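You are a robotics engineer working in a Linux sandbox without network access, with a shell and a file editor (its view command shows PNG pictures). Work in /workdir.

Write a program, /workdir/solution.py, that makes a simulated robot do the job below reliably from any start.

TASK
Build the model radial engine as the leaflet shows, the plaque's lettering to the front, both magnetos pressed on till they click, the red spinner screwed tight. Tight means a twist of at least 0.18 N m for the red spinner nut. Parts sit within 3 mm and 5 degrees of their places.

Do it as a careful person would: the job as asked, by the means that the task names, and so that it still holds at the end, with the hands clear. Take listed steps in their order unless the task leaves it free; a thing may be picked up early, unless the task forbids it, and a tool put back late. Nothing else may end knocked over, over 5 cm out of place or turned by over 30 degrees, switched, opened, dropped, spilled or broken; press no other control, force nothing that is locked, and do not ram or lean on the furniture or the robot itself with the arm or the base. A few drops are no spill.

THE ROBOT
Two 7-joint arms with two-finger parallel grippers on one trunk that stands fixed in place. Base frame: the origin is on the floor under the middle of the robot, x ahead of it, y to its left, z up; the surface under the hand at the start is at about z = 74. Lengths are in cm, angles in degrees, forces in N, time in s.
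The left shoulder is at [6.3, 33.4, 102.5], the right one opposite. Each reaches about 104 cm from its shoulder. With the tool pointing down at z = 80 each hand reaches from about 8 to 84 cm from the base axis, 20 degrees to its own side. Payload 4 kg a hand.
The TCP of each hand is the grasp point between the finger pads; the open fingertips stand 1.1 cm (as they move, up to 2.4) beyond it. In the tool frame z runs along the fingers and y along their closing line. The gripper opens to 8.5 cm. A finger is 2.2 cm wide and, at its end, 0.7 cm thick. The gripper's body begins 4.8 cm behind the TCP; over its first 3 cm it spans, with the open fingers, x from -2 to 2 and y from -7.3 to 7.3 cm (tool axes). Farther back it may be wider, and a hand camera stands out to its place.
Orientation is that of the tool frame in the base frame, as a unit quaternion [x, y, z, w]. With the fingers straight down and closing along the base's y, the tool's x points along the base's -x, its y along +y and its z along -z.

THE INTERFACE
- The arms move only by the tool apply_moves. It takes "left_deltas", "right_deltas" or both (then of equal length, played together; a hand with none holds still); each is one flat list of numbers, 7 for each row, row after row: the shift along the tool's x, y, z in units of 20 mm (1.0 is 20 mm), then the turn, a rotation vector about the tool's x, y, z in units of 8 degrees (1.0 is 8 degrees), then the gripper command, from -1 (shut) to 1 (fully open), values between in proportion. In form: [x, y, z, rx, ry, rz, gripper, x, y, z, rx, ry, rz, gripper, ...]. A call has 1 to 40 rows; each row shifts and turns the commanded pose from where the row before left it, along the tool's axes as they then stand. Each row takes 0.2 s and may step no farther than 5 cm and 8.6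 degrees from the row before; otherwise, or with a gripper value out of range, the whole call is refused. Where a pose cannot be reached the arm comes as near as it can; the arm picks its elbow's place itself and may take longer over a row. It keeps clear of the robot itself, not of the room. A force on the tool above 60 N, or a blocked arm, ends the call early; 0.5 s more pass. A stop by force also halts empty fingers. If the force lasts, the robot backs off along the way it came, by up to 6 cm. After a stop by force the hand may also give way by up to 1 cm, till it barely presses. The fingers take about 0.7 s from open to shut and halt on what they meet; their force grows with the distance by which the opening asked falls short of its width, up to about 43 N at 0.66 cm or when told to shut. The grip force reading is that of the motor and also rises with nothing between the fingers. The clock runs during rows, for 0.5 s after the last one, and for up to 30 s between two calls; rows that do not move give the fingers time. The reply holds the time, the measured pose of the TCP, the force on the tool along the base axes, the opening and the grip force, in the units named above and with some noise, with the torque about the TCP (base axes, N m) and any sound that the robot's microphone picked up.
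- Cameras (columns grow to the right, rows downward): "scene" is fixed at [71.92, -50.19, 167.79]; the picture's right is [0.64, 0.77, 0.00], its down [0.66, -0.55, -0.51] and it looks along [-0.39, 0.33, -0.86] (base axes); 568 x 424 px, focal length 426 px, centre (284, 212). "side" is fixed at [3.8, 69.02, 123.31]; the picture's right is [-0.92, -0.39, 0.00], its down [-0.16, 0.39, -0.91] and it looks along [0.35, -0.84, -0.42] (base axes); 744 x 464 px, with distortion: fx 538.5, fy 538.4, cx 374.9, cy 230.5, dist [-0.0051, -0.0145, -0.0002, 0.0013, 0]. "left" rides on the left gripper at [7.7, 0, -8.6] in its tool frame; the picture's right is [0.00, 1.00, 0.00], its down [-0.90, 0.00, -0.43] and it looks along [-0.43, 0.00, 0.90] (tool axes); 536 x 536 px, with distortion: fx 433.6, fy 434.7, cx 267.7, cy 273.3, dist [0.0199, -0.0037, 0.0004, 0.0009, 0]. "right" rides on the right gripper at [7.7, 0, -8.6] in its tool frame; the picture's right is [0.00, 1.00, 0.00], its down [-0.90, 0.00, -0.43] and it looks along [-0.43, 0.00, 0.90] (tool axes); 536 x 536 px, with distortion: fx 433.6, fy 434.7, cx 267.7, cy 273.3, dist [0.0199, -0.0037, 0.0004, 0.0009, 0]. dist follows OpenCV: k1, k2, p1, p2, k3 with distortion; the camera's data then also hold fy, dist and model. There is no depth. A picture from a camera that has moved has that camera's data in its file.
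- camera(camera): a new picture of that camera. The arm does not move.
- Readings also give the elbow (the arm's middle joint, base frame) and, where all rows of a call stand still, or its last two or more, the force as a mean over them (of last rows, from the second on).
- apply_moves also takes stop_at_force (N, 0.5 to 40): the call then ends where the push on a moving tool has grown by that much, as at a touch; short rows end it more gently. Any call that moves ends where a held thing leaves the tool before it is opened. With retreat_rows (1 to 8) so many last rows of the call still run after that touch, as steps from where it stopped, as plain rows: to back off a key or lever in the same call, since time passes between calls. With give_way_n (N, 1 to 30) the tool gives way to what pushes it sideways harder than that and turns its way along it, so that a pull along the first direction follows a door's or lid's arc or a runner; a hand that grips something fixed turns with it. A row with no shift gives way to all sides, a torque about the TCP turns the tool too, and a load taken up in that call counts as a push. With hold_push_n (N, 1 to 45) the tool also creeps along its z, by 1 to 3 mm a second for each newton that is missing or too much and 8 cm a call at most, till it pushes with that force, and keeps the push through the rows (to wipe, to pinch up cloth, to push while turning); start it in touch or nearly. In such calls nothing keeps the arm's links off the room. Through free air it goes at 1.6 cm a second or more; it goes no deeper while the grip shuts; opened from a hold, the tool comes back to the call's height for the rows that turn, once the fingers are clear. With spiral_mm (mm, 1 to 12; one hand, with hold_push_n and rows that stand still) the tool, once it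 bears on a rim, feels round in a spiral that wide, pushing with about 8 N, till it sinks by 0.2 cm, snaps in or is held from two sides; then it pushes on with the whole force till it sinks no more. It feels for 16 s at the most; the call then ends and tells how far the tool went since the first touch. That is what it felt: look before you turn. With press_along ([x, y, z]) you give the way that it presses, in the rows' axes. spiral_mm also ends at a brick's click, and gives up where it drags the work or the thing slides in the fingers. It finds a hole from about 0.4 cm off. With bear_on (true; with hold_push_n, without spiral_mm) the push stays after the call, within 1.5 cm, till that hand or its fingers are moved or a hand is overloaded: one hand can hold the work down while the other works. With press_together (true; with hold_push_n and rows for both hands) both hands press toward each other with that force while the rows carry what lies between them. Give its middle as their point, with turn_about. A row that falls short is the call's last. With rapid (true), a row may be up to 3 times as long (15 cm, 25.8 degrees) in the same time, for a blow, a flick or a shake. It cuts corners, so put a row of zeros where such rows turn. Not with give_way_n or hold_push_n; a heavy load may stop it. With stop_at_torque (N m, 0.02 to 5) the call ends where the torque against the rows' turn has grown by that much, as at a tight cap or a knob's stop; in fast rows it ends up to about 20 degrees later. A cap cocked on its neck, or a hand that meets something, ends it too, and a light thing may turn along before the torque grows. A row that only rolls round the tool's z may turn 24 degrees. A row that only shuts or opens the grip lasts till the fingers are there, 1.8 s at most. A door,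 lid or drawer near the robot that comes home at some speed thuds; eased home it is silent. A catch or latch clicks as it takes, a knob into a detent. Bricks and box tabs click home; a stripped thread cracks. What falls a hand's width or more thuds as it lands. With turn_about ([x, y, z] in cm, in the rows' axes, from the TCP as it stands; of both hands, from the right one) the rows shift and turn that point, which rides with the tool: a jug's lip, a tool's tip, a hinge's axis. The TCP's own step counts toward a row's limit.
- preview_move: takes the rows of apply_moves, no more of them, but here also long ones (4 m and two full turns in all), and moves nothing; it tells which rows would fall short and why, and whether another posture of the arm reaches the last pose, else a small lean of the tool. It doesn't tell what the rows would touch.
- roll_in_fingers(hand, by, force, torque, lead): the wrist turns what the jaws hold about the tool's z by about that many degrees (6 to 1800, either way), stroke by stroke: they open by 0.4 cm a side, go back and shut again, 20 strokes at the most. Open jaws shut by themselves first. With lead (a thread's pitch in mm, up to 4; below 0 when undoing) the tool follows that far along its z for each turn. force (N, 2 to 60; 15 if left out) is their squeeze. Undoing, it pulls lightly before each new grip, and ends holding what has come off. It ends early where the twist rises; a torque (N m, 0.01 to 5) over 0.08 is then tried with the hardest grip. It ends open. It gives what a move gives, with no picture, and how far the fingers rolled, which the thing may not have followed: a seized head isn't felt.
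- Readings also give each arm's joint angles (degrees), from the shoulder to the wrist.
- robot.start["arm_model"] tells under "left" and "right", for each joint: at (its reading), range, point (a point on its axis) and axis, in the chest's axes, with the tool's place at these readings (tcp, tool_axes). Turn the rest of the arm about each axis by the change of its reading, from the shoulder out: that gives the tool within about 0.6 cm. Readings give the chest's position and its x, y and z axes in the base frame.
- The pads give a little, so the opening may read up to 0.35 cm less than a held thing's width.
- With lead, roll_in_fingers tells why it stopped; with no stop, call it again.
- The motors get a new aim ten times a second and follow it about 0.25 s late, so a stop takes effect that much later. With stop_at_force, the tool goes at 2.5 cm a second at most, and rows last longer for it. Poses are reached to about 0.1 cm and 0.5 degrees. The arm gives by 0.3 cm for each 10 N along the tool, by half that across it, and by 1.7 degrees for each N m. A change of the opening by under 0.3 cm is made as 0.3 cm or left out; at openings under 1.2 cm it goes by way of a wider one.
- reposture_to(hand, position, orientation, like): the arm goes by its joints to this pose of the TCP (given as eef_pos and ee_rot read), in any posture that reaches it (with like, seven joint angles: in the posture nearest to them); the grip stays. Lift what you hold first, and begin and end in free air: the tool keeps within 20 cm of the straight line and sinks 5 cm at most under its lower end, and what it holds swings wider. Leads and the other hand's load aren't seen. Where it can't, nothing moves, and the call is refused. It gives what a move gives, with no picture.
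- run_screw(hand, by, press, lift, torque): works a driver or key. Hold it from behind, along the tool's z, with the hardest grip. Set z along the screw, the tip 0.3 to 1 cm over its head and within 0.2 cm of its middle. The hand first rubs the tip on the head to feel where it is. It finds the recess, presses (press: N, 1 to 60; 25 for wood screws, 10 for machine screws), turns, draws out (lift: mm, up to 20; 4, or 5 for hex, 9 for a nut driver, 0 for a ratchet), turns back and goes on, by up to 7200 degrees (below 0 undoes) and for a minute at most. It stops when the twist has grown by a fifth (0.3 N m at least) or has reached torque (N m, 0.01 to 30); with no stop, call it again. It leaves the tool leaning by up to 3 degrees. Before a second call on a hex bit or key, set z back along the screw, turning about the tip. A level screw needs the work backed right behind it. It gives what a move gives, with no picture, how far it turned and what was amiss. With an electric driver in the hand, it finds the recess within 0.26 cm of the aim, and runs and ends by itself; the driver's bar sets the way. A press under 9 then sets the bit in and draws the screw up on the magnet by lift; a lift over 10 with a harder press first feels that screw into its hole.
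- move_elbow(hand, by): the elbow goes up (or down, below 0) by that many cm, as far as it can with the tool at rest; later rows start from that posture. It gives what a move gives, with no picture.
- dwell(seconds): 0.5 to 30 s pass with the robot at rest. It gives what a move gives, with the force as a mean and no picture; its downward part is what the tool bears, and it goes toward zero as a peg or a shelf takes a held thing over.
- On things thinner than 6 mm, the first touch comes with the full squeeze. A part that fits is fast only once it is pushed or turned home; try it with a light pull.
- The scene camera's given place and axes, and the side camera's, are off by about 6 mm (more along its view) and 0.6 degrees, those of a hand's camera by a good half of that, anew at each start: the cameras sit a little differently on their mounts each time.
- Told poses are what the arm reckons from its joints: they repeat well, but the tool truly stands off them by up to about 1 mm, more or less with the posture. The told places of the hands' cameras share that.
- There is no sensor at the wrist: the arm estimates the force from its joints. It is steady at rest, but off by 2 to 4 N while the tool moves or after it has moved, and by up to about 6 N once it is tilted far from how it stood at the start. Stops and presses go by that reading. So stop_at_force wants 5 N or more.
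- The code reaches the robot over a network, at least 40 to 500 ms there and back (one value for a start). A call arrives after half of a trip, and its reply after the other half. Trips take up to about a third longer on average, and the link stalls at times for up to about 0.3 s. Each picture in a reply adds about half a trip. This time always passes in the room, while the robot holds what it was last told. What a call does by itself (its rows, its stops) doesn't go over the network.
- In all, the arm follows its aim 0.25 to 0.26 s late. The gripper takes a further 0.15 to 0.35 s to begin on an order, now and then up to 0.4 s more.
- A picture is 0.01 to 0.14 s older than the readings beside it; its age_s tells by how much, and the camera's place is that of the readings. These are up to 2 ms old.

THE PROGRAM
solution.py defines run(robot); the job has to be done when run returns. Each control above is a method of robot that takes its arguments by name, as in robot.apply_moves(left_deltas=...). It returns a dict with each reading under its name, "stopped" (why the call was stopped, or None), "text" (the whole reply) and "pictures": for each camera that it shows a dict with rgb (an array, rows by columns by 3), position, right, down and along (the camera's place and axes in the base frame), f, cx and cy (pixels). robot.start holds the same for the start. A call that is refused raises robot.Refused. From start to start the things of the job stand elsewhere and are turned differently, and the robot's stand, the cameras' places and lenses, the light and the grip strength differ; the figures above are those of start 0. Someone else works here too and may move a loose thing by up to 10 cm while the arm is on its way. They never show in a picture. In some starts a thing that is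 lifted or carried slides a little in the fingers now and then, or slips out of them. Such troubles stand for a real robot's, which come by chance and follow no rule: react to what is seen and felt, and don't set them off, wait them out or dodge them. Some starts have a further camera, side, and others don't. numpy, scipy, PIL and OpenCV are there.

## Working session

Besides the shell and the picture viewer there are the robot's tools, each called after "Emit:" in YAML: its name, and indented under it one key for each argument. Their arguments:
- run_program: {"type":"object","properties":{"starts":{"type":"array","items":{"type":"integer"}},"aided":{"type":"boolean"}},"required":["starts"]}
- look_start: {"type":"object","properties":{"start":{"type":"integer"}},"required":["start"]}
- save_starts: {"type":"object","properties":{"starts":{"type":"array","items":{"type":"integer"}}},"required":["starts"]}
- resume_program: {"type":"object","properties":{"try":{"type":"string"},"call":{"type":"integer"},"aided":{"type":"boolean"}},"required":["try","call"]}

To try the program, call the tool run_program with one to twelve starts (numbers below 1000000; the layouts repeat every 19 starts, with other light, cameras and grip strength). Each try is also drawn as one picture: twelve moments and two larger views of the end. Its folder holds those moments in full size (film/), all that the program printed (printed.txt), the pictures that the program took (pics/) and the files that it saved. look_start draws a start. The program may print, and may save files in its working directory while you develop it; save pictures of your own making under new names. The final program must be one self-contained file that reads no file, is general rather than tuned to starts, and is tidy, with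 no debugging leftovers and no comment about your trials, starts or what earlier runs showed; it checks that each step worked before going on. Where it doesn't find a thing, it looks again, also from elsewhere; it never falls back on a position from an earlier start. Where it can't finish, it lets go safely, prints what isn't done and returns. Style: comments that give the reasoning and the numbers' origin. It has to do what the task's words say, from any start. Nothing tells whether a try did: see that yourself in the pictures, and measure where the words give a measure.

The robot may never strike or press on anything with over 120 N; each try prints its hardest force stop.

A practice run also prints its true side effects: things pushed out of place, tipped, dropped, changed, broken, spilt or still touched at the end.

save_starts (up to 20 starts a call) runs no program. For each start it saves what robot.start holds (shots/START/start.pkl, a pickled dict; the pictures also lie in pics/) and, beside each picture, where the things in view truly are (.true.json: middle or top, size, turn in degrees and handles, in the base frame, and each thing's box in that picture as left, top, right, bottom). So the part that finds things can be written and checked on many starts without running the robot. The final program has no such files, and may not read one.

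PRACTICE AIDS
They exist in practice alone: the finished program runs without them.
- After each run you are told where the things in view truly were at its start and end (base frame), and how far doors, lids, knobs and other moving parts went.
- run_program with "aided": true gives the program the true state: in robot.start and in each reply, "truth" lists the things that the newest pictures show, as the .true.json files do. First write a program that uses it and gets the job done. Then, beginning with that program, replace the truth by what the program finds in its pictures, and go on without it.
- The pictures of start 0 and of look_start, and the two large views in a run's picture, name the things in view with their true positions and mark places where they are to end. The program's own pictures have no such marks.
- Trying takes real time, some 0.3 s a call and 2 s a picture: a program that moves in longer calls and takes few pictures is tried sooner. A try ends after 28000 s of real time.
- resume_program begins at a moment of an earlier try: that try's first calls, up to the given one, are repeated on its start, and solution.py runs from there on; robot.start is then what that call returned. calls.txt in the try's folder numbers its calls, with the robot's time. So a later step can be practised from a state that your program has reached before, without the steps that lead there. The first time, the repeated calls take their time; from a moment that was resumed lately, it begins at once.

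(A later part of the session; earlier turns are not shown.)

```bash
cd /workdir; cat src/p70_job.py
```

```text
# ---------------------------------------------------------------------------
# The job
# ---------------------------------------------------------------------------

# How far above its seat a part first meets the engine; the others meet it at the shaft's tip.
ENTRIES = {"plaque": 0.7, "cylinder": 2.6, "magneto": 0.9}
THREAD_PITCH = 1.25  # mm, that of the 8 mm shaft
TIGHT = 0.3  # N m: well over the 0.18 asked for, and under the 0.45 at which the pads slip on the spinner


PLAIN = 0.022  # the plaque's back varies by 0.01 of its brightness, its lettered face by 0.05 or more


def nudges(name):
    """Where to feel for an opening that a part has missed, in its seat's frame. Openings take it from 0.15 cm off."""
    if name == "cylinder":
        return np.array([(0, 0, 0)] * 2 + [(x, y, 0) for x, y in ((0.15, 0), (-0.15, 0), (0.3, 0), (-0.3, 0), (0, 0.25), (0, -0.25))])
    step = 0.1 if name == "plaque" else 0.14
    return np.r_[np.zeros((2, 3)), step * flat(np.array([0, 180, 60, 240, 120, 300])), 2 * step * flat(np.arange(0, 360, 36))]


def levelled(name, T):
    """The same pose of a round part with its x level, and of a plain washer with its higher face as the top."""
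    if name in ("thrust collar", "hub plate") and T[2, 2] < 0:
        T = T @ turn(X * 180)
    return T @ turn(UP * (bearing(T[2]) - 90)) if name in ROUND else T


def in_place(name, T, home):
    """Within the task's 3 mm and 5 degrees, less a little for the error of measuring."""
    return apart(T, home) < 0.27 and (angle(T[:3, 2], UP) if name in ROUND else norm(rotvec(inv(home) @ T))) < 4.2


def lettering(T, side, views):
    """How strongly one face of the plaque is patterned, in the view that sees it best; None if none does."""
    face = apply(T, grid([0.15 * side], span(-2, 2, 0.04), span(1.0, 2.2, 0.1))).reshape(101, -1, 3)
    facing, view = max(((unit(view.camera[:3, 3] - T[:3, 3]) @ T[:3, 0] * side, view) for view in views), key=lambda pair: pair[0])
    if facing < 0.2:
        return None
    grey = sample(view.tone, view.project(face)[0]).mean(-1)
    return np.std(grey / ndimage.uniform_filter1d(grey + 1, 15, axis=0))


class Job:
    def __init__(self, robot):
        self.robot = robot
        self.hands = [Hand(robot, side) for side in ("left", "right")]
        self.hand = self.hands[0]  # the one at work; the other is parked
        self.bench = None
        self.carried = None  # the part in the fingers, with its pose in the tool's frame
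        self.doing = None  # the plan for that part
        self.last_seen = None  # where a part was when it went missing

    def use(self, hand):
        if hand is not self.hand:
            self.hand.park()
            self.hand = hand

    def nearest_hand(self, place):
        return min(self.hands, key=lambda hand: norm(hand.shoulder - place))

    # ----- Looking

    def look_at(self, place, distance, count=2):
        """Pictures from a quarter turn apart round a place, from farther off if the hand needs that for room."""
        hand, body = self.hand, np.r_[BODY, finger_points(8.5, 8.5)]
        twists = np.arange(count) * 90.0
        twists += np.clip(hand.sign * hand.joints[6] - twists.mean(), -145, 145 - twists[-1])
        twists = sorted(twists, reverse=bool(hand.sign * hand.joints[6] > twists.mean()))

        def tool(twist):
            return hand.eased(viewpoint(place, distance, bearing(place - hand.shoulder) + 180 - twist))
        while min(self.bench.stand.distance(apply(tool(twist), body) + UP * up).min()
                  for twist in span(twists[0], twists[-1], 15) for up in (0, 4, 8)) < 1.5:
            distance += 2.5
        hand.travel(tool(twists[0]), gap=8.5)
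        views = [self.picture()]
        for twist in twists[1:]:
            hand.go(tool(twist))
            views.append(self.picture())
        return views

    def picture(self):
        """A picture from the hand at work. What it carries is measured in it, and then masked."""
        view = self.hand.picture()
        if self.carried:
            self.measure_carried(view)
            view.mask(apply(view.tool @ self.carried.T, self.carried.shape.hull), 4)
        return view

    def measure_carried(self, view):
        """One picture tells a part's distance poorly, so the known pose stands unless the part has clearly slid."""
        shape, T = self.carried.shape, self.carried.T
        twists = (0, -7, 7) if self.carried.name == "front cover" else [0]
        stayed = best_fit(shape, [T @ turn(UP * a) for a in twists], [view], (0.015, 0.015, 0.015, 0.4, 0.4, 0.4), (4, 3, 2, 2), held=True)
        guesses = [shifted(stayed.T, (x, 0, z)) for x, z in grid(*[(-0.4, 0, 0.4)] * 2)]
        guesses += [pose(UP * 1.8) @ turn(Y * a) @ pose(-UP * 1.8) @ T for a in (-12, 12)]  # swung about the pinch
        slid = best_fit(shape, guesses, [view], (0.5, 0.05, 0.5, 2, 5, 3), (9, 7, 5, 4, 3, 2, 2), held=True)
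        found = slid if slid.score > 1.15 * stayed.score else stayed
        if found.score > 0.7 * SURE:
            self.carried.T = found.T

    def sweep(self, hand):
        """Pictures from 43 cm up of the hand's half of the bench."""
        self.use(hand)
        views = []
        for x, y, slant in ((34, 39, 5), (60, 39, 22), (60, 12, 22), (34, 12, 5)):
            target = np.array([x, y * hand.sign, BENCH + 1])
            yaw = bearing(target - hand.shoulder) + 30 * hand.sign
            hand.travel(hand.eased(viewpoint(target, 43 / np.cos(np.radians(slant)), yaw, slant)))
            views.append(self.picture())
        return views

    def find_stand(self, views=None):
        """Roughly, from these pictures or from new ones."""
        stand, hand = self.bench.stand, self.hand
        for attempt in range(4):
            if views is None and attempt < 3 and stand.T is not None:
                yaw = bearing(stand.T[:3, 3] - hand.shoulder) + hand.sign * (40 + 60 * attempt)
                hand.travel(hand.eased(viewpoint(stand.T[:3, 3] - flat(yaw) * 8 * bool(self.carried), 48, yaw, 15)))
                views = [self.picture()]
            elif views is None:
                views = [view for other in ([hand] if self.carried else self.hands) for view in self.sweep(other)]
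                self.use(hand)
            fits, views = self.bench.find_big("stand", stand.shape, views, 1), None
            if fits and fits[0].score > 0.7 * SURE:
                stand.T = fits[0].T
                return
        raise Trouble("the stand is not to be seen")

    def calibrate(self, hand):
        """Fit the stand and the camera's mount together to four pictures from all round."""
        self.use(hand)
        stand = self.bench.stand
        for _ in range(4):
            views, top = [], apply(stand.T, UP * 11)
            for around, slant, distance, aside in ((30, 30, 25, 4), (130, 15, 24, -4), (215, 0, 23, 4), (300, 25, 25, -4)):
                yaw = bearing(top - hand.shoulder) + hand.sign * around
                hand.travel(hand.eased(viewpoint(top + aside * flat(yaw + 90), distance, yaw, slant)))
                views.append(self.picture())
            hand.mount.error = np.eye(4)
            found = fit(STAND, stand.T, views, (1, 1, 0.03, 1e-3, 1e-3, 5), (14, 12, 10, 8, 8, 6, 6, 5, 4, 3, 3, 2, 2), calibrate=True)
            if min(fit(STAND, found.T, [view], FIXED, [2]).score for view in views) > SURE:
                stand.T = found.T
                return
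            hand.mount.error = np.eye(4)
            self.find_stand()
        raise Trouble("the %s camera could not be calibrated" % hand.side)

    def survey(self):
        """Find the stand, calibrate both cameras on it, then find the boards and the parts."""
        left, right = self.hands
        right.park()
        views = self.sweep(left) + self.sweep(right)
        for hand in self.hands:
            hand.mount.white = bench_colour([view for view in views if view.mount is hand.mount])
        self.bench = bench = Bench(front_edge(views))
        self.find_stand(views)
        self.calibrate(right)
        self.calibrate(left)
        for found in bench.find_big("board", SHAPES["board"], views, 3):
            if found.score > SURE and all(apart(found.T, board.T) > 20 for board in bench.boards):
                bench.boards.append(Thing("board", found.T))
        if not bench.boards:
            raise Trouble("the kit is not to be seen")
        for board in sorted(bench.boards, key=lambda board: board.T[1, 3]):
            self.use(self.nearest_hand(board.middle))
            views += self.look_at(board.middle, 33, 4)
        bench.find_missing(views, 2)
        bench.fixtures = [Thing("rails", thing.T, RAILS) for thing in bench.loose if thing.name == "plaque"]

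    def hunt(self, name):
        """Look for a part that is not where it was: nearby, over the boards and the stand, then everywhere."""
        bench = self.bench
        places = [self.last_seen] * (self.last_seen is not None) + [thing.T[:3, 3] for thing in [bench.stand, *bench.boards]]
        views = []
        for place in sorted(places, key=lambda place: norm(place - places[0])) + [None]:
            if place is None:
                views += [view for hand in self.hands for view in self.sweep(hand)]
            else:
                self.use(self.nearest_hand(place))
                views += self.look_at(np.array([*place[:2], BENCH]), 36, 4)
            bench.find_missing(views, 2 if place is not None else 15)
            if any(thing.name == name for thing in bench.loose):
                return
        raise Trouble("it is not to be seen")

    def lose(self, thing):
        self.bench.loose.remove(thing)
        self.last_seen = thing.middle
        raise Trouble("it is no longer where it was")

    def examine(self, thing):
        """Measure a part and its neighbours from close by."""
        bench = self.bench
        views = self.look_at(thing.middle, 19, 4 if thing.name == "plaque" else 2)
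        found = bench.identify(thing.name, apply(thing.T, CLUES[thing.name][1]), views, thing)
        if found.score < SURE:
            self.lose(thing)
        thing.T = levelled(thing.name, found.T)
        if thing.tilt < 14:
            upright = best_fit(thing.shape, [turned(thing.T, swing(thing.T[:3, 2], UP))], views, (1, 1, 0.3, 1e-3, 1e-3, 20))
            if upright.score > 0.93 * found.score:
                thing.T = upright.T
        if thing.name == "plaque":
            front, back = (lettering(thing.T, side, views) or PLAIN for side in (1, -1))
            thing.T = thing.T @ turn(UP * 180 * (back > front))
            for rails in bench.fixtures:
                rails.T = thing.T if apart(rails.T, thing.T) < 1 else rails.T
        for other in bench.loose:
            seeing = bench.seeing(other.middle, 2, views)
            if other is not thing and len(seeing) > 1:
                found = best_fit(other.shape, [other.T], seeing)
                if found.score > 1.3 * SURE:
                    other.T = found.T
        return views

    def measure_stand(self, views):
        """Tells whether the stand is still about where it was."""
        stand = self.bench.stand
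        found = fit(stand.shape, stand.T, views, (1, 1, 0.02, 1e-3, 1e-3, 5), (9, 6, 4, 3, 2, 2))
        if found.score > 0.8 * SURE:
            stand.T = found.T
        return found.score > 0.8 * SURE

    # ----- Handling

    def plan(self, things):
        """Fit one of the things; failing that, put one of them, or a thing that hems it in, somewhere handier."""
        bench, hands = self.bench, self.hands
        plans = itertools.chain(
            (plan_fitting(bench, hands, thing) for thing in things),
            (plan_setting_down(bench, hands, thing) for thing in things),
            (plan_setting_down(bench, hands, other, thing) for thing in things for other in bench.loose
             if other is not thing and other.distance(apply(thing.T, thing.shape.hull)).min() < 3))
        return next(filter(None, plans), None)

    def pick(self, plan, views):
        hand, thing, self.doing = self.hand, plan.thing, plan

        def tool():
            return thing.T @ plan.spin @ inv(plan.held)
        hand.travel(shifted(tool(), UP * 3 + plan.aside), shifted(tool(), UP * 3), gap=opening(plan.width))
        # It may have been moved while the hand was on its way.
        view = self.picture()
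        if fit(thing.shape, thing.T, [view], (0.1, 0.1, 0.02, 1, 1, 2)).score < 0.6 * SURE:
            self.lose(thing)
        thing.T = fit(thing.shape, thing.T, [view, view] + views, (0.1, 0.1, 0.005, 0.1, 0.1, 2)).T
        if hand.feel(shifted(tool(), UP * 2.7), tool(), step=0.4) and apart(hand.T, tool()) > 0.25:
            raise Trouble("a finger landed on something")
        held = inv(hand.T) @ thing.T @ plan.spin
        held[1, 3] = plan.held[1, 3]  # the pads centre it
        hand.command = -1.0
        hand.play(hand.still(4))
        if abs(hand.gap - plan.width) > min(0.4, plan.width / 2):
            raise Trouble("the fingers shut to %.1f cm" % hand.gap)
        hand.load = hand.gap
        self.bench.loose.remove(thing)
        self.carried, self.last_seen = Thing(thing.name, held), thing.middle
        hand.go(shifted(hand.T, UP * 3), shifted(hand.T, UP * 3 + plan.aside), step=1)

    def let_go(self, rise):
        hand = self.hand
        hand.open_to(opening(hand.gap))
        self.carried = None
        hand.go(shifted(hand.T, UP * rise), step=1)

    def set_down(self, goal):
        hand, part = self.hand, self.carried
        hand.travel(shifted(goal, UP * 3) @ inv(part.T))
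        self.picture()
        hand.feel(shifted(goal, -UP * 0.1) @ inv(part.T), step=0.3)
        self.bench.loose.append(Thing(part.name, hand.T @ part.T))
        self.let_go(3)

    def bring(self, goal):
        """Carry the part to where the camera is nearly over the shaft and the fingers hide little of the stand."""
        hand = self.hand
        yaw = yaw_and_lean(goal @ inv(self.carried.T))[0]
        hand.travel(hand.eased(pose([*(self.bench.stand.T[:3, 3] + 4.5 * flat(yaw))[:2], TRAVEL], attitude(yaw))))
        return self.picture()

    def insert(self, goal, overview):
        """Lower the carried part onto its seat, feeling for the opening. Tells whether the stand stayed put."""
        hand, part, stand = self.hand, self.carried, self.bench.stand
        entry = ENTRIES.get(part.name, SHAFT_TOP - goal[2, 3])
        # The cover is hollow: the shaft meets its bore 1.5 cm above its foot.
        inside = max(entry - 0.7 - 1.5 * (part.name == "front cover"), -0.1)

        def tool(height, nudge=np.zeros(3), twist=0):
            return stand.T @ goal @ pose(nudge + UP * height, rot(UP * twist)) @ inv(part.T)

        def height():
            return (hand.T @ part.T)[2, 3] - (stand.T @ goal)[2, 3]
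        hand.travel(tool(entry + 1.2))
        for nudge in nudges(part.name):
            view = self.picture()
            if not self.measure_stand([view, overview]):
                return False
            hand.go(tool(height(), nudge), tool(entry + 0.3, nudge))
            touched = hand.feel(tool(inside, nudge), step=0.08)
            if part.name == "cylinder" and not touched:
                self.picture()  # caught on the rim, it may swing in the fingers before the arm feels it
            if height() < entry - 0.4:
                break
            hand.go(shifted(hand.T, UP * 1.2))
        else:
            raise Trouble("it does not go in")
        if part.name == "spinner":
            return True
        for twist in (0, 0, 2.5, -2.5, 5, -5) if part.name == "front cover" else (0, 0, 0):
            if twist:  # its holes have missed the studs
                hand.go(tool(height() + 0.2, nudge), tool(height() + 0.2, nudge, twist))
            hand.feel(tool(-0.15, nudge, twist), step=0.25, force=TOUCH + 2)
            if height() < 0.2:
                return True
        raise Trouble("it sticks %.1f cm above its seat" % height())

    def press_home(self):
        """A magneto snaps onto its stud; push fits take up to 24 N."""
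        for force in (14, 26):
            if not self.hand.heard:
                self.hand.play(self.hand.still(10), hold_push_n=force)
        if not self.hand.heard:
            raise Trouble("it does not click")

    def screw(self, seat):
        """Run the spinner down its thread until the wrist feels the full twist, and see that it is home."""
        hand, shape, home = self.hand, self.carried.shape, self.bench.stand.T @ seat
        above = (hand.T @ self.carried.T - home)[2, 3]
        grip, torque, tight = shifted(hand.T, -UP * above), TIGHT, False
        self.carried, hand.load = None, 0.0
        for _ in range(10):
            way = -1 if tight else 1  # tight before it is home, it has gone on askew: back it off
            reply = hand.read(self.robot.roll_in_fingers(hand=hand.side, by=240 + 600 * way, force=15, lead=way * THREAD_PITCH, torque=torque))
            hand.command, tight = hand.gap / 4.25 - 1, way > 0 and "rose to the torque" in reply["text"]
            guesses = [shifted(home, UP * z) for z in (above, max(above - 0.29 * way, 0))]
            above = (best_fit(shape, guesses, [self.picture()], (0.02, 0.02, 0.5, 0.01, 0.01, 0.01), (4, 3, 2, 2)).T - home)[2, 3]
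            if above < 0.25 and tight:
                hand.go(shifted(hand.T, UP * 4), step=1)
                return
            if above < 0.05:
                torque = 0.8 * TIGHT  # weak fingers may slip before they feel the full twist
            hand.go(shifted(grip, UP * above))
        raise Trouble("it does not come tight")

    def fit_on(self, plan):
        bench, part = self.bench, self.carried
        self.hand.heard = ""
        for _ in range(4):
            goal, overview = inv(bench.stand.T) @ plan.goal, self.bring(plan.goal)
            if self.measure_stand([overview]) and self.insert(goal, overview):
                break
            self.find_stand()
            plan = redirect(bench, plan, seat_goals(bench, part.name))
            if not plan:
                raise Trouble("the stand has been moved, and this grip no longer suits it")
        else:
            raise Trouble("the stand cannot be measured")
        if part.name == "magneto":
            self.press_home()
        if part.name == "spinner":
            self.screw(plan.seat)
        else:
            self.let_go(3)
            self.check_seated(Thing(part.name, bench.stand.T @ goal))
        bench.seats[part.name] = [seat for seat in bench.seats[part.name] if seat is not plan.seat]
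        bench.stand.shape.add(part.shape, plan.seat, drawn=part.name not in ("cylinder", "propeller"))

    def check_seated(self, part):
        """A glance from where the hand is; if that leaves a doubt, a proper look from three sides."""
        bench, seat = self.bench, inv(self.bench.stand.T) @ part.T
        found = best_fit(part.shape, [part.T], [self.picture()], (0.3, 0.3, 0.02, 0.5, 0.5, 5))
        if found.score > SURE and in_place(part.name, found.T, part.T):
            return
        views = self.look_at(part.middle, 20, 3)
        self.measure_stand(views)
        home = bench.stand.T @ seat
        guesses = [shifted(home, UP * z) for z in span(0, 3, 0.4)] + [turned(home, UP * a) for a in (-12, -6, 6, 12)]
        found = best_fit(part.shape, guesses, views, (0.5, 0.5, 1, 2, 2, 20))
        if found.score > SURE and in_place(part.name, found.T, home):
            return
        if found.score > SURE:
            bench.loose.append(Thing(part.name, found.T))
        self.last_seen = part.middle
        raise Trouble("it is not on its seat")

    def step(self, name):
        """One move toward fitting a part of this kind."""
        bench = self.bench
        things = sorted((thing for thing in bench.loose[::-1] if thing.name == name), key=lambda thing: thing.tilt // 40)
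        if not things:
            return self.hunt(name)
        plan = self.plan(things)
        thing = plan.thing if plan else things[0]
        self.use(plan.hand if plan else self.nearest_hand(thing.middle))
        views = self.examine(thing)
        plan = self.plan([thing] if thing.name == name else things)
        if not plan:
            raise Trouble("no way to grip it")
        if plan.hand is self.hand and plan.thing is thing:
            self.pick(plan, views)
            self.set_down(plan.goal) if plan.seat is None else self.fit_on(plan)

    def recover(self):
        """Get the hand clear and empty: what it still holds is set down on a free spot."""
        hand, bench = self.hand, self.bench
        if not hand.load:
            if self.carried:
                self.carried, self.last_seen = None, hand.T[:3, 3]
            hand.open_to(opening(hand.gap))
        hand.feel(hand.raised(hand.T), force=20)
        if self.carried:
            thing = self.doing.thing
            plan = redirect(bench, self.doing, spot_goals(bench, thing, free_spots(bench, self.hands, thing), rests([0])))
            self.set_down(plan.goal if plan else thing.T @ self.doing.spin)

    def build(self):
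        for name in SEATS:
            troubled, patience = False, 12
            while self.bench.seats[name] and patience:
                left, patience = len(self.bench.seats[name]), patience - 1
                try:
                    if troubled:
                        self.recover()
                    troubled = False
                    self.step(name)
                except Trouble as trouble:
                    print("%s: %s" % (name, trouble))
                    troubled = True
                    if "not to be seen" in str(trouble):
                        return
                if len(self.bench.seats[name]) < left:
                    patience = 12
            if self.bench.seats[name]:
                return


def run(robot):
    job = Job(robot)
    job.survey()
    job.build()
    job.hand.park()
```

```bash
cd /workdir; cat src/log.py src/dev.py build.sh /tmp/e.py
```

```text
# ======== development logging (not part of the final program) ========
import json, pickle, time, os, sys, traceback
np.set_printoptions(precision=2, suppress=True, linewidth=200)
NAMES={'engine cylinder':'cylinder','brass plaque':'plaque','wooden propeller':'propeller'}
def d6(A,B):
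    D=inv(A)@B; return np.r_[D[:3,3],rotvec(D)]
class Spy:
    def __init__(s,robot): s.r=robot; s.start=robot.start; s.Refused=robot.Refused; s.n=0; s.t=0; s.truth=None; s.f=open('trace.txt','w'); s.t0=time.time(); s.wait=0; s.pics=[]; s.by=collections.Counter()
    def say(s,*a): print('%d %.0fs'%(s.n,s.t),*a,file=s.f,flush=True)
    def __getattr__(s,name):
        def call(**k):
            t0=time.time()
            try: r=getattr(s.r,name)(**k)
            except s.Refused as e: s.say('REFUSED',name,e); raise
            s.wait+=time.time()-t0; s.by[name]+=round(time.time()-t0,1)
            s.n+=1; s.t=r.get('time_s',s.t); s.truth=r.get('truth') or s.truth
            x=' | '.join(l for l in r['text'].split('\n') if l and not 'allow a turn' in l and not l.startswith(('left_','right_','chest','time_s','truth')))
            if name!='camera' and (x or name!='apply_moves'): s.say('  <',name,x.replace('; the commanded pose now lies on the row\'s line, as far along as the tool got','').replace('the force on the tool changed by as much as was asked','force')[:260])
            return r
        return call
def watch(spy,job):
    G=globals(); say=spy.say
    def wrapfit(name):
        f=G[name]
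        def g(shape,T,views,*a,**k):
            r=f(shape,T,views,*a,**k); who=sys._getframe(1).f_code.co_name
            if who in ('measure_carried','measure_stand','pick','check_seated','screw','calibrate','examine','seated') and not (who=='examine' and not a):
                T0=T if name=='fit' else T[0]
                say('   ',who,'%.2f/%d'%(r.score,r.size),np.r_[(r.T-T0)[:3,3],rotvec(r.T@inv(T0))] if who=='measure_carried' else d6(T0,r.T))
            return r
        G[name]=g
    wrapfit('fit'); wrapfit('best_fit')
    def after(cls,name,fn,before=None):
        f=getattr(cls,name)
        def g(self,*a,**k):
            if before: before(self,*a)
            r=f(self,*a,**k)
            if fn: fn(self,r,*a)
            return r
        setattr(cls,name,g)
    def pic(h,v):
        who=[sys._getframe(i).f_code.co_name for i in (3,4)]
        spy.pics.append(dict(n=spy.n,tag=who[0]+'/'+who[1],side=h.side,T=h.T.tolist(),gap=h.gap,truth=spy.truth,carried=job.carried and (job.carried.name,job.carried.T.tolist()),
            stand=job.bench.stand.T.tolist() if job.bench and job.bench.stand.T is not None else None)); json.dump(spy.pics,open('log.json','w'))
        say('  pic',len(spy.pics)-1,who[0])
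    after(Hand,'picture',pic)
    def feel(h,r,*p):
        who=sys._getframe(2).f_code.co_name
        if r or who!='travel': say('    feel',who,r,'left',(h.T-p[-1])[:3,3],'F',h.force,'gap',h.gap)
    after(Hand,'feel',feel)
    def trav(h,r,*p):
        if apart(h.T,p[-1])>.3 or norm(rotvec(inv(h.T)@p[-1]))>1.5: say('SHORT travel',d6(p[-1],h.T),h.joints)
    after(Hand,'travel',trav)
    def th(t): return '%s %s tilt %d'%(t.name,t.middle,t.tilt)
    def plan(j,p,things):
        if not p: return say('NO PLAN',[th(t) for t in things])
        a=p.thing.T@p.spin@inv(p.held); b=p.goal@inv(p.held)
        say(' plan',th(p.thing),'%s c%.1f w%.1f lean %d>%d'%(p.hand.side,p.cost,p.width,np.sign(a[2,0])*angle(a[:3,2],-UP),np.sign(b[2,0])*angle(b[:3,2],-UP)),'held',p.held[:3,3],'aside' if norm(p.aside) else '',
            'RELAY '+th(Thing(p.thing.name,p.goal)) if p.seat is None else 'seat %s'%p.seat[:2,3])
    after(Job,'plan',plan)
    def ident(b,r,name,place,views,but=None):
        if but: say('    identify %.2f/%d'%(r.score,r.size),apply(r.T,but.shape.middle)-but.middle,'tilt %d'%angle(r.T[:3,2],UP),'h %.2f'%b.height(but.shape,r.T))
    after(Bench,'identify',ident)
    def miss(b,r,*a): say(' found',' ; '.join(n+' '+' '.join('%.2f'%f.score for f in sorted(v,key=merit,reverse=True)[:len(b.seats[n])+1]) for n,v in b.debug.items() if v))
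    after(Bench,'find_missing',miss)
    after(Bench,'find_big',lambda b,r,name,*a:say(' big',name,['%.2f %s'%(f.score,f.T[:2,3]) for f in r]))
    after(Job,'calibrate',lambda j,r,h:say(' mount',h.side,d6(np.eye(4),h.mount.error),j.bench.stand.T[:3,3]))
    f=G['lettering']; G['lettering']=lambda *a:(say('    lettering',f(*a)),f(*a))[1]
    def save(j,name):
        b=j.bench; say('STEP',name,'real %d wait %d'%(time.time()-spy.t0,spy.wait))
        pickle.dump(dict(n=spy.n,front=b.front,stand=b.stand.T,boards=[t.T for t in b.boards],fix=[t.T for t in b.fixtures],loose=[(t.name,t.T) for t in b.loose],
            seats={n:[i for i,s in enumerate(SEATS[n]) if any(s is x for x in v)] for n,v in b.seats.items()},hand=j.hands.index(j.hand),last=j.last_seen,
            mounts=[(h.mount.error,h.mount.offsets,h.mount.white,h.command) for h in j.hands]),open('state_%d.pkl'%spy.n,'wb'))
    after(Job,'step',None,save)
def restore(job,st):
    job.bench=b=Bench(st['front']); b.stand.T=st['stand']; b.boards=[Thing('board',T) for T in st['boards']]; b.fixtures=[Thing('rails',T,RAILS) for T in st['fix']]
    b.loose=[Thing(*t) for t in st['loose']]; job.hand=job.hands[st['hand']]; job.last_seen=st['last']
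    for h,m in zip(job.hands,st['mounts']): h.mount.error,h.mount.offsets,h.mount.white,h.command=m
    for n in SEATS:
        b.seats[n]=[SEATS[n][i] for i in st['seats'][n]]
        for i,s in enumerate(SEATS[n]):
            if i not in st['seats'][n]: b.stand.shape.add(SHAPES[n],s,n not in ('cylinder','propeller'))
RESUME=None
_run=run
def run(robot):
    spy=Spy(robot); init=Job.__init__
    def start(job,r):
        init(job,r); watch(spy,job)
        if RESUME:
            st=pickle.loads(RESUME); restore(job,st); spy.n=st['n']; job.survey=lambda:None
    Job.__init__=start
    import builtins
    globals()['print']=lambda *a,**k:(builtins.print(*a,**k) if k else (builtins.print(spy.n,*a),spy.say('PRINT',*a)))
    try: _run(spy)
    except Exception: print(traceback.format_exc()[-900:])
    spy.say('END real %d wait %d'%(time.time()-spy.t0,spy.wait),{k:int(v) for k,v in spy.by.items()},len(spy.pics))
import glob,json,sys,time,pickle,os
sys.path.insert(0,'/workdir/src')
from util import load,sheet,tri,onz
for _f in sorted(glob.glob('/workdir/src/p[0-9]*.py')): exec(compile(open(_f).read(),_f,'exec'))
from scipy.optimize import least_squares
np.set_printoptions(precision=3,suppress=True,linewidth=170)
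def draw(view,shape,T,zoom=4,half=None,dots=True):
    rows=shape.contours(apply(inv(T),view.camera[:3,3])); _,uv,_,n,w=view.trace(rows,T)
    c=(uv.min(0)+uv.max(0))/2; h=half or int(np.ptp(uv,axis=0).max()/2+12)
    if zoom>20: zoom=zoom/(2*h)
    M=np.array([[zoom,0,(h-c[0])*zoom],[0,zoom,(h-c[1])*zoom]],float); S=int(round(2*h*zoom))
    im=cv2.warpAffine(view.rgb,M,(S,S),flags=cv2.INTER_CUBIC)
    if dots:
      for p,ww in zip(uv@M[:,:2].T+M[:,2],w):
        if ww>0: cv2.circle(im,tuple((p*8).round().astype(int)),5,(0,255,0),-1,cv2.LINE_8,3)
    return im
def ortho(view,T,xs,ys,res=.02):
    x=np.arange(*xs,res); y=np.arange(*ys,res)[::-1]
    P=np.stack([*np.meshgrid(x,y),np.zeros((len(y),len(x)))],-1)
    uv=view.project(apply(T,P))[0].astype(np.float32)
    return cv2.remap(view.rgb,uv[...,0],uv[...,1],cv2.INTER_CUBIC)
def ticks(im,xs,ys,res,step=.5):
    im=im.copy()
    for x in np.arange(np.ceil(xs[0]/step)*step,xs[1],step):
        for y in np.arange(np.ceil(ys[0]/step)*step,ys[1],step):
            p=(int(round((x-xs[0])/res)),int(round(im.shape[0]-1-(y-ys[0])/res)))
            cv2.circle(im,p,2 if abs(x)+abs(y)<1e-6 else 1,(255,0,0) if abs(x-round(x))+abs(y-round(y))<1e-6 else (0,255,0),-1)
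    return im
def loadrun(d):
    L=json.load(open(d+'/log.json')); F=[f for f in sorted(glob.glob(d+'/pics/*.png'),key=lambda f:int(f.split('/')[-1].split('_')[0])) if '/000_' not in f]
    M={'left':Mount(),'right':Mount()}
    class Lazy(dict):
        def __missing__(l,k): l['view']=View(load(l['file']),M[l['side']],np.array(l['T']),l['gap']); return l['view']
    return [Lazy(l,file=f) for l,f in zip(L,F[-len(L):])],M
def tune(build,par,free,items,rounds=4,slack=FREE,calibrate=False,reaches=(3,2,2)):
    """items: list of [T,views]; joint GN on shape params with poses (and mounts) marginalised"""
    for it in range(rounds):
        sh=build(**par); dS=[build(**{**par,k:par[k]+1e-4}) for k in free]
        H=np.eye(len(free))*20; g=np.zeros(len(free)); sc=[]
        for item in items:
            item[0],s,_=fit(sh,item[0],item[1],slack,reaches,calibrate=calibrate); sc.append(s); T=item[0]
            Js,os_,ws=[],[],[]
            for v in item[1]:
                eye=apply(inv(T),v.camera[:3,3]); rows=sh.outlines(eye); vis=(rows[:,6]>0)&sh.unhidden(rows[:,:3],eye); rows=rows[vis]
                P,uv,local,n,w=v.trace(rows,T); o,worth=v.nearest_edges(uv,n,reaches[0] if it<rounds-2 else 2)
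                ic=np.c_[n,-(n*local[:,:2]/local[:,2:]).sum(1)]*v.focal[0]/local[:,2:]; iw=ic@v.camera[:3,:3].T
                Jp=np.stack([(np.clip((d[vis,:3]-rows[:,:3])/1e-4,-3,3)@T[:3,:3].T*iw).sum(1) if len(d)==len(vis) else 0*o for d in (d.outlines(eye) for d in dS)],1)
                Js.append(np.c_[Jp,iw,np.radians(np.cross(P-T[:3,3],iw)),-ic,-np.radians(np.cross(local,ic))]); os_.append(o); ws.append(w*worth/(1+(o/(2 if it<rounds-2 else 1))**2)**2)
            J=np.concatenate(Js);o=np.concatenate(os_);w=np.concatenate(ws);k=len(free)
            A=(J.T*w)@J+np.diag(np.r_[np.zeros(k),np.array([*slack,*((.35,)*6 if calibrate else (1e-5,)*6)],float)**-2]); b=(J.T*w)@o
            H+=A[:k,:k]-A[:k,k:]@np.linalg.solve(A[k:,k:],A[k:,:k]); g+=b[:k]-A[:k,k:]@np.linalg.solve(A[k:,k:],b[k:])
        d=np.linalg.solve(H,g)
        for k_,x in zip(free,d): par[k_]=round(float(par[k_]+x),3)
    print(np.round(sc,2),par)
    return par
NAMES={'engine cylinder':'cylinder','brass plaque':'plaque','wooden propeller':'propeller'}
def truepose(t):
    n=NAMES.get(t['name'],t['name']); c=np.array(t['centre'],float)
    if n=='engine stand': return n,pose([*(c-2.4*flat(t['yaw']-90))[:2],74],rot(UP*(t['yaw']-90)))
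    if n=='cylinder': return n,pose(c,rot(UP*t['yaw']))@pose([-2.98,0,-.15])
    return n,pose([*c[:2],t['foot_top_z'][0]],rot(UP*(t['yaw']-90)))
def calibrated(d):
    L,M=loadrun(d); S={}
    for side in M:
        ls=[l for l in L if l['tag']=='stand' and l['side']==side]
        if not ls: continue
        S[side]=fit(STAND,truepose(ls[-1]['truth'][0])[1],[l['view'] for l in ls],(1,1,.03,.001,.001,5),(14,12,10,8,8,6,6,5,4,3,3,2,2),calibrate=True)
        sv=[l['view'] for l in L if l['tag']=='survey' and l['side']==side]
        if sv: M[side].white=bench_colour(sv)
    return L,M,S
DATA=sorted(glob.glob('/workdir/runs/00[67]_*'))

os.system('rm -f /workdir/v/a.png')
def d6(A,B):
    D=inv(A)@B; return np.r_[D[:3,3],rotvec(D)]
import inspect,re
def params(f): return {k:p.default for k,p in inspect.signature(f).parameters.items() if p.default is not inspect._empty}
def freeze(f,par):
    p='/workdir/src/p20_parts.py'; s=open(p).read()
    s=re.sub(r'def %s\(.*\):'%f.__name__,'def %s(%s):'%(f.__name__,', '.join('%s=%s'%kv for kv in par.items())),s); open(p,'w').write(s)
def sub(p,a,b):
    p='/workdir/src/'+p; p=glob.glob(p+'*')[0]; s=open(p).read(); assert s.count(a)==1,(p,a,s.count(a)); open(p,'w').write(s.replace(a,b))
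def loadstate(d,n=None):
    L,M=loadrun(d); fs=sorted(glob.glob(d+'/state_*.pkl'),key=lambda f:int(f.split('_')[-1][:-4])); st=pickle.load(open(fs[0] if n is None else [f for f in fs if int(f.split('_')[-1][:-4])<=n][-1],'rb'))
    class R: start=pickle.load(open('/workdir/shots/0/start.pkl','rb'))
    R.start.setdefault('text',''); job=Job(R)
    for h in job.hands: h.mount=M[h.side]
    src=open('/workdir/src/log.py').read(); exec(src[src.index('def restore'):src.index('RESUME=None')],globals()); restore(job,st)
    return L,job
#!/bin/sh
cd /workdir; cat src/p[0-9]*.py $1 > solution.py
import glob
def sub(p,a,b):
    p='/workdir/src/'+p; p=glob.glob(p+'*')[0]; s=open(p).read(); assert s.count(a)==1,(p,a,s.count(a)); open(p,'w').write(s.replace(a,b))
def between(p,a,b,new):
    p='/workdir/src/'+p; p=glob.glob(p+'*')[0]; s=open(p).read(); i=s.index(a); j=s.index(b,i) if b else len(s); open(p,'w').write(s[:i]+new+s[j:])
```

```bash
cd /workdir; wc runs/017_*/trace.txt; tail -qn1 runs/017_*/trace.txt; cut -c1-200 runs/017_start40/trace.txt | head -190
```

```text
   538   5157  30122 runs/017_start19/trace.txt
  1397  14667  88022 runs/017_start39/trace.txt
   509   5062  29947 runs/017_start40/trace.txt
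   723   7321  43490 runs/017_start41/trace.txt
  3167  32207 191581 total
622 1863s END real 2463 wait 2097 {'apply_moves': 1692, 'camera': 321, 'reposture_to': 82} 188
1266 3029s END real 4815 wait 4355 {'apply_moves': 3769, 'reposture_to': 110, 'camera': 475} 321
528 1367s END real 2071 wait 1746 {'apply_moves': 1443, 'camera': 216, 'reposture_to': 85} 149
705 1773s END real 2625 wait 2314 {'apply_moves': 1951, 'reposture_to': 61, 'camera': 302} 199
4 12s   pic 0 sweep
6 15s   pic 1 sweep
8 17s   pic 2 sweep
10 21s   < reposture_to 
11 21s   pic 3 sweep
14 26s   pic 4 sweep
16 28s   pic 5 sweep
18 30s   pic 6 sweep
20 32s   pic 7 sweep
20 32s  big stand ['0.72 [33.47  8.25]', '0.06 [68.28  2.23]']
23 38s   pic 8 calibrate
26 44s   pic 9 calibrate
28 49s   < reposture_to 
30 52s   pic 10 calibrate
33 57s   pic 11 calibrate
33 57s     calibrate 0.58/2302 [ 0.15  0.28  0.13  0.   -0.   -0.15]
33 57s  mount right [-0.32 -0.16 -0.03  0.06  0.34  0.08] [33.57  8.55 74.13]
34 63s SHORT travel [ 0.1  -0.25  0.15 -0.04  0.16  0.1 ] [-20.5, 4.2, -1.1, 99.1, 0.0, 76.8, 139.3]
37 68s   pic 12 calibrate
40 73s   pic 13 calibrate
43 79s   pic 14 calibrate
46 84s   pic 15 calibrate
46 84s     calibrate 0.71/2372 [ 0.07  0.   -0.06  0.   -0.    0.23]
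46 84s  mount left [ 0.24  0.06  0.01 -0.11  0.18 -0.01] [33.63  8.57 74.07]
46 84s  big board ['0.63 [ 40.18 -17.58]', '0.58 [39.71 33.55]']
48 94s   < reposture_to 
51 99s   pic 16 look_at
53 102s   pic 17 look_at
55 105s   pic 18 look_at
57 108s   pic 19 look_at
61 120s   pic 20 look_at
63 123s   pic 21 look_at
65 126s   pic 22 look_at
67 129s   pic 23 look_at
67 129s  found propeller 0.20 0.07 ; front cover 0.65 ; spinner 0.61 ; cylinder 0.58 0.55 0.53 0.55 0.51 0.50 0.47 0.23 ; magneto 0.57 0.49 ; cam gear 0.44 ; plaque 0.64 0.07 ; thrust collar 0.46 ; no
67 129s STEP plaque real 320 wait 149
67 129s  plan plaque [47.33 28.64 76.24] tilt 1 left c0.8 w0.3 lean -6>-6 held [ 0.21 -0.    3.62]  seat [10.08  0.  ]
69 163s   < reposture_to 
71 170s   pic 24 look_at
73 173s   pic 25 look_at
75 176s   pic 26 look_at
77 180s   pic 27 look_at
77 180s     identify 0.50/353 [-0.04  0.01  0.02] tilt 0 h 0.01
77 180s     examine 0.49/353 [-0.01 -0.    0.    0.   -0.   -0.  ]
77 180s     lettering 0.070092894
77 180s     lettering 0.0073006586
77 180s  plan plaque [47.29 28.64 76.26] tilt 0 left c0.8 w0.3 lean -6>-6 held [ 0.21 -0.    3.62]  seat [10.08  0.  ]
80 197s   pic 28 pick
80 197s     pick 0.67/103 [ 0.03 -0.05 -0.    0.06 -0.98 -0.61]
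80 197s     pick 0.55/532 [ 0.    0.    0.   -0.    0.01 -0.14]
81 200s     feel pick False left [0.01 0.02 0.09] F [-2.8  1.3 -0.6] gap 1.32
85 213s   < reposture_to 
86 213s   pic 29 bring
86 213s     measure_carried 0.46/38 [-0.    0.   -0.    0.05  0.03  0.  ]
86 213s     measure_carried 0.62/38 [ 0.71  0.   -0.2  -0.02  0.3   0.17]
86 213s     measure_stand 0.76/528 [ 0.05 -0.03 -0.02  0.   -0.   -0.04]
89 224s   pic 30 insert
89 224s     measure_carried 0.26/38 [ 0.    0.   -0.    0.15 -0.    0.11]
89 224s     measure_carried 0.47/38 [0.67 0.01 0.03 0.28 0.27 0.87]
89 224s     measure_stand 0.66/633 [-0.   -0.   -0.01  0.   -0.   -0.04]
91 227s   < apply_moves stopped in row 5 (left hand): force
91 227s     feel insert True left [0.15 0.04 1.67] F [-0.5  1.3  1.3] gap 0.28
93 228s   pic 31 insert
93 228s     measure_carried 0.21/38 [-0.    0.    0.   -0.01 -0.    0.08]
93 228s     measure_carried 0.55/38 [ 0.22 -0.01  0.49 -0.35 -0.68 -1.01]
93 228s     measure_stand 0.64/647 [-0.    0.   -0.01  0.   -0.    0.  ]
95 231s   < apply_moves stopped in row 5 (left hand): force
95 231s     feel insert True left [-0.07 -0.03  1.55] F [-1.8 -0.5  2.3] gap 0.28
97 232s   pic 32 insert
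97 232s     measure_carried 0.20/38 [ 0.    0.    0.   -0.01 -0.03  0.1 ]
97 232s     measure_carried 0.37/38 [0.39 0.01 0.71 0.37 0.66 2.02]
97 232s     measure_stand 0.65/640 [ 0.   -0.   -0.01 -0.   -0.   -0.  ]
99 235s   < apply_moves stopped in row 5 (left hand): force
99 235s     feel insert True left [ 0.17 -0.06  1.35] F [-1.8  0.7  0.5] gap 0.28
101 236s   pic 33 insert
101 236s     measure_carried 0.03/38 [ 0.   -0.    0.   -0.09 -0.01 -0.01]
101 236s     measure_carried 0.52/40 [ 0.49 -0.01  0.38 -0.8   2.13 -1.76]
101 236s     measure_stand 0.64/643 [-0.    0.   -0.01 -0.   -0.    0.02]
103 239s   < apply_moves stopped in row 5 (left hand): force
103 239s     feel insert True left [-0.03 -0.06  1.14] F [-2.4  0.6  0.9] gap 0.28
105 240s   pic 34 insert
105 240s     measure_carried 0.25/40 [-0.    0.   -0.    0.08  0.01  0.05]
105 240s     measure_carried 0.38/30 [ 0.17 -0.    0.42 -0.01 12.75  0.1 ]
105 240s     measure_stand 0.65/648 [-0.   -0.   -0.   -0.   -0.   -0.02]
107 245s   < apply_moves stopped in row 15 (left hand): force
107 245s     feel insert True left [ 0.12 -0.01  1.03] F [-2.2  0.9  1.4] gap 0.28
109 246s   pic 35 insert
109 246s     measure_carried 0.36/30 [ 0.   -0.01 -0.   -0.21 -0.01 -0.3 ]
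109 246s     measure_carried 0.54/36 [ 0.86  0.   -0.02  0.73 -0.39 -0.37]
109 246s     measure_stand 0.64/647 [ 0.  0. -0. -0. -0.  0.]
111 249s   < apply_moves stopped in row 5 (left hand): force
111 249s     feel insert True left [-0.06 -0.01  1.22] F [-0.5  1.7  0.5] gap 0.28
113 250s   pic 36 insert
113 250s     measure_carried 0.40/36 [ 0.    0.    0.    0.01 -0.    0.04]
113 250s     measure_carried 0.54/31 [-0.08 -0.    0.99 -0.7   0.97 -0.36]
113 250s     measure_stand 0.64/654 [-0.    0.    0.   -0.   -0.    0.07]
115 255s     feel insert False left [-0.08 -0.04  0.19] F [-5.1  0.4  3.6] gap 0.28
116 256s     feel insert False left [-0.07 -0.04  0.34] F [-7.2  0.3 10. ] gap 0.28
119 260s   pic 37 check_seated
119 260s     check_seated 0.41/101 [ 0.02  0.11  0.   -0.06 -0.01  2.  ]
119 260s STEP cylinder real 496 wait 320
119 260s  plan cylinder [38.11 25.45 76.2 ] tilt 0 left c0.9 w2.6 lean 12>12 held [2.35 0.   2.1 ]  seat [-1.95 -2.44]
122 278s   pic 38 look_at
124 281s   pic 39 look_at
124 281s     identify 0.57/675 [0.04 0.06 0.02] tilt 0 h -0.05
124 281s     examine 0.56/676 [ 0.    0.   -0.02 -0.    0.   -0.03]
124 281s  plan cylinder [38.15 25.51 76.23] tilt 0 left c0.9 w2.6 lean 12>12 held [2.35 0.   2.1 ]  seat [-1.95 -2.44]
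126 292s   < reposture_to 
129 301s   pic 40 pick
129 301s     pick 0.56/324 [ 0.01 -0.02  0.   -0.01 -0.26  0.16]
129 301s     pick 0.56/1305 [ 0.01 -0.01  0.   -0.02 -0.03  0.08]
130 304s     feel pick False left [-0.08  0.02 -0.03] F [-0.6 -0.2 -0.4] gap 3.4
134 311s   pic 41 bring
134 311s     measure_carried 0.46/289 [ 0.04  0.    0.02 -0.02  0.56 -0.1 ]
134 311s     measure_carried 0.50/289 [ 0.46  0.01  0.29 -0.23 -0.06 -0.03]
134 311s     measure_stand 0.73/469 [-0.08  0.09 -0.02  0.    0.   -0.01]
137 319s   pic 42 insert
137 319s     measure_carried 0.47/289 [0.01 0.02 0.   0.07 0.06 0.3 ]
137 319s     measure_carried 0.50/279 [ 0.52  0.   -0.07  0.48  4.38  0.25]
137 319s     measure_stand 0.66/893 [-0.   -0.03 -0.02 -0.    0.   -0.01]
139 324s     feel insert False left [ 0.06  0.04 -0.06] F [-1.5  0.   0.1] gap 2.52
140 324s   pic 43 insert
140 324s     measure_carried 0.44/289 [ 0.    0.   -0.    0.12 -0.01  0.15]
140 324s     measure_carried 0.46/289 [ 0.28  0.01  0.53  0.18 -1.86  0.16]
141 327s     feel insert False left [ 0.01 -0.01  0.19] F [-1.1  2.8  3.6] gap 2.52
144 331s   pic 44 check_seated
144 331s     check_seated 0.50/324 [-0.01  0.04  0.    0.01  0.15 -0.08]
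144 331s STEP cylinder real 602 wait 414
144 331s  plan cylinder [47.05 39.06 76.25] tilt 0 left c0.9 w2.6 lean 11>11 held [2.35 0.   2.1 ]  seat [2.81 1.35]
147 349s   pic 45 look_at
149 352s   pic 46 look_at
149 352s     identify 0.56/645 [ 0.05 -0.03 -0.02] tilt 0 h -0.03
149 352s     examine 0.55/648 [-0.    0.01  0.01 -0.   -0.    0.04]
149 352s  plan cylinder [47.11 39.03 76.23] tilt 0 left c0.9 w2.6 lean 11>11 held [2.35 0.   2.1 ]  seat [2.81 1.35]
153 367s   pic 47 pick
153 367s     pick 0.58/324 [-0.01  0.01  0.    0.16 -0.09  0.12]
153 367s     pick 0.57/1276 [-0.01  0.   -0.   -0.   -0.01  0.05]
154 370s     feel pick False left [0.04 0.05 0.04] F [-2.   1.3 -0.1] gap 3.4
158 384s   < reposture_to 
159 384s   pic 48 bring
159 384s     measure_carried 0.44/289 [-0.   -0.01 -0.01  0.01  0.94 -0.29]
159 384s     measure_carried 0.51/288 [ 0.48  0.01  0.25 -0.49  0.08 -0.3 ]
159 384s     measure_stand 0.71/542 [ 0.05 -0.06 -0.01 -0.   -0.    0.01]
162 391s   pic 49 insert
162 391s     measure_carried 0.50/289 [ 0.   -0.    0.    0.07 -0.18  0.1 ]
162 391s     measure_carried 0.49/289 [0.34 0.   0.51 0.36 0.16 0.28]
162 391s     measure_stand 0.67/947 [-0.01  0.    0.03 -0.   -0.   -0.04]
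164 397s     feel insert False left [-0.07 -0.09  0.01] F [-2.1  0.2  0.3] gap 2.52
165 397s   pic 50 insert
165 397s     measure_carried 0.45/289 [-0.    0.   -0.    0.04  0.15  0.05]
165 397s     measure_carried 0.46/289 [ 0.23 -0.01  0.64  0.47 -1.68  0.16]
166 400s     feel insert False left [-0.07 -0.05  0.23] F [-4.1 -1.8  2.8] gap 2.52
169 403s   pic 51 check_seated
169 403s     check_seated 0.54/324 [ 0.01  0.01 -0.   -0.19  0.52 -0.04]
169 403s STEP cylinder real 702 wait 500
169 403s  plan cylinder [25.18 27.28 76.25] tilt 0 left c1.7 w2.6 lean 24>24 held [2.19 0.   2.87]  seat [-3.12  0.  ]
172 420s   pic 52 look_at
174 423s   pic 53 look_at
174 423s     identify 0.59/635 [0.03 0.03 0.02] tilt 0 h 0.01
174 423s     examine 0.59/635 [-0. -0.  0.  0. -0. -0.]
174 423s  plan cylinder [25.22 27.31 76.26] tilt 0 left c1.7 w2.6 lean 23>24 held [2.19 0.   2.87]  seat [-3.12  0.  ]
178 443s   pic 54 pick
178 443s     pick 0.56/319 [ 0.05 -0.02 -0.   -0.17 -1.98  0.11]
178 443s     pick 0.53/1254 [-0.   -0.01 -0.    0.01  0.04  0.04]
179 445s     feel pick False left [-0.03 -0.03 -0.05] F [-0.9  0.4  0.3] gap 3.35
183 454s   pic 55 bring
183 454s     measure_carried 0.39/288 [-0.01  0.    0.    0.09 -0.79 -0.09]
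183 454s     measure_carried 0.40/288 [ 0.35 -0.    0.5   0.04 -0.14 -0.07]
183 454s     measure_stand 0.75/391 [ 0.05  0.03 -0.01  0.   -0.    0.06]
186 462s   pic 56 insert
186 462s     measure_carried 0.44/254 [ 0.01 -0.    0.01 -0.13 -0.11  0.01]
186 462s     measure_carried 0.46/254 [ 0.31  0.01  0.54 -0.63 -0.91 -0.34]
186 462s     measure_stand 0.59/792 [-0.02 -0.01 -0.03  0.    0.   -0.08]
188 467s     feel insert False left [-0.03 -0.01  0.03] F [-2.3  0.9  1.3] gap 2.56
189 467s   pic 57 insert
189 467s     measure_carried 0.44/254 [ 0.    0.    0.   -0.03  0.06 -0.  ]
189 467s     measure_carried 0.46/253 [ 0.31 -0.    0.54 -0.16 -0.92 -0.12]
190 470s     feel insert False left [-0.02 -0.02  0.27] F [-4.9  0.3  7.4] gap 2.56
193 474s   pic 58 check_seated
193 474s     check_seated 0.68/319 [ 0.02  0.01 -0.    0.09 -0.16 -0.01]
193 474s STEP cylinder real 793 wait 576
193 474s  plan cylinder [26.09 40.06 76.2 ] tilt 0 left c2.3 w2.6 lean -12>-11 held [2.35 0.   1.4 ]  seat [-1.95  2.44]
195 490s   < reposture_to 
197 497s   pic 59 look_at
199 500s   pic 60 look_at
199 500s     identify 0.55/674 [0.07 0.01 0.08] tilt 0 h -0.01
199 500s     examine 0.55/672 [-0.    0.   -0.03  0.    0.   -0.09]
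199 500s  plan cylinder [26.16 40.06 76.27] tilt 0 left c2.3 w2.6 lean -11>-11 held [2.35 0.   1.4 ]  seat [-1.95  2.44]
201 513s   < reposture_to 
204 522s   pic 61 pick
```

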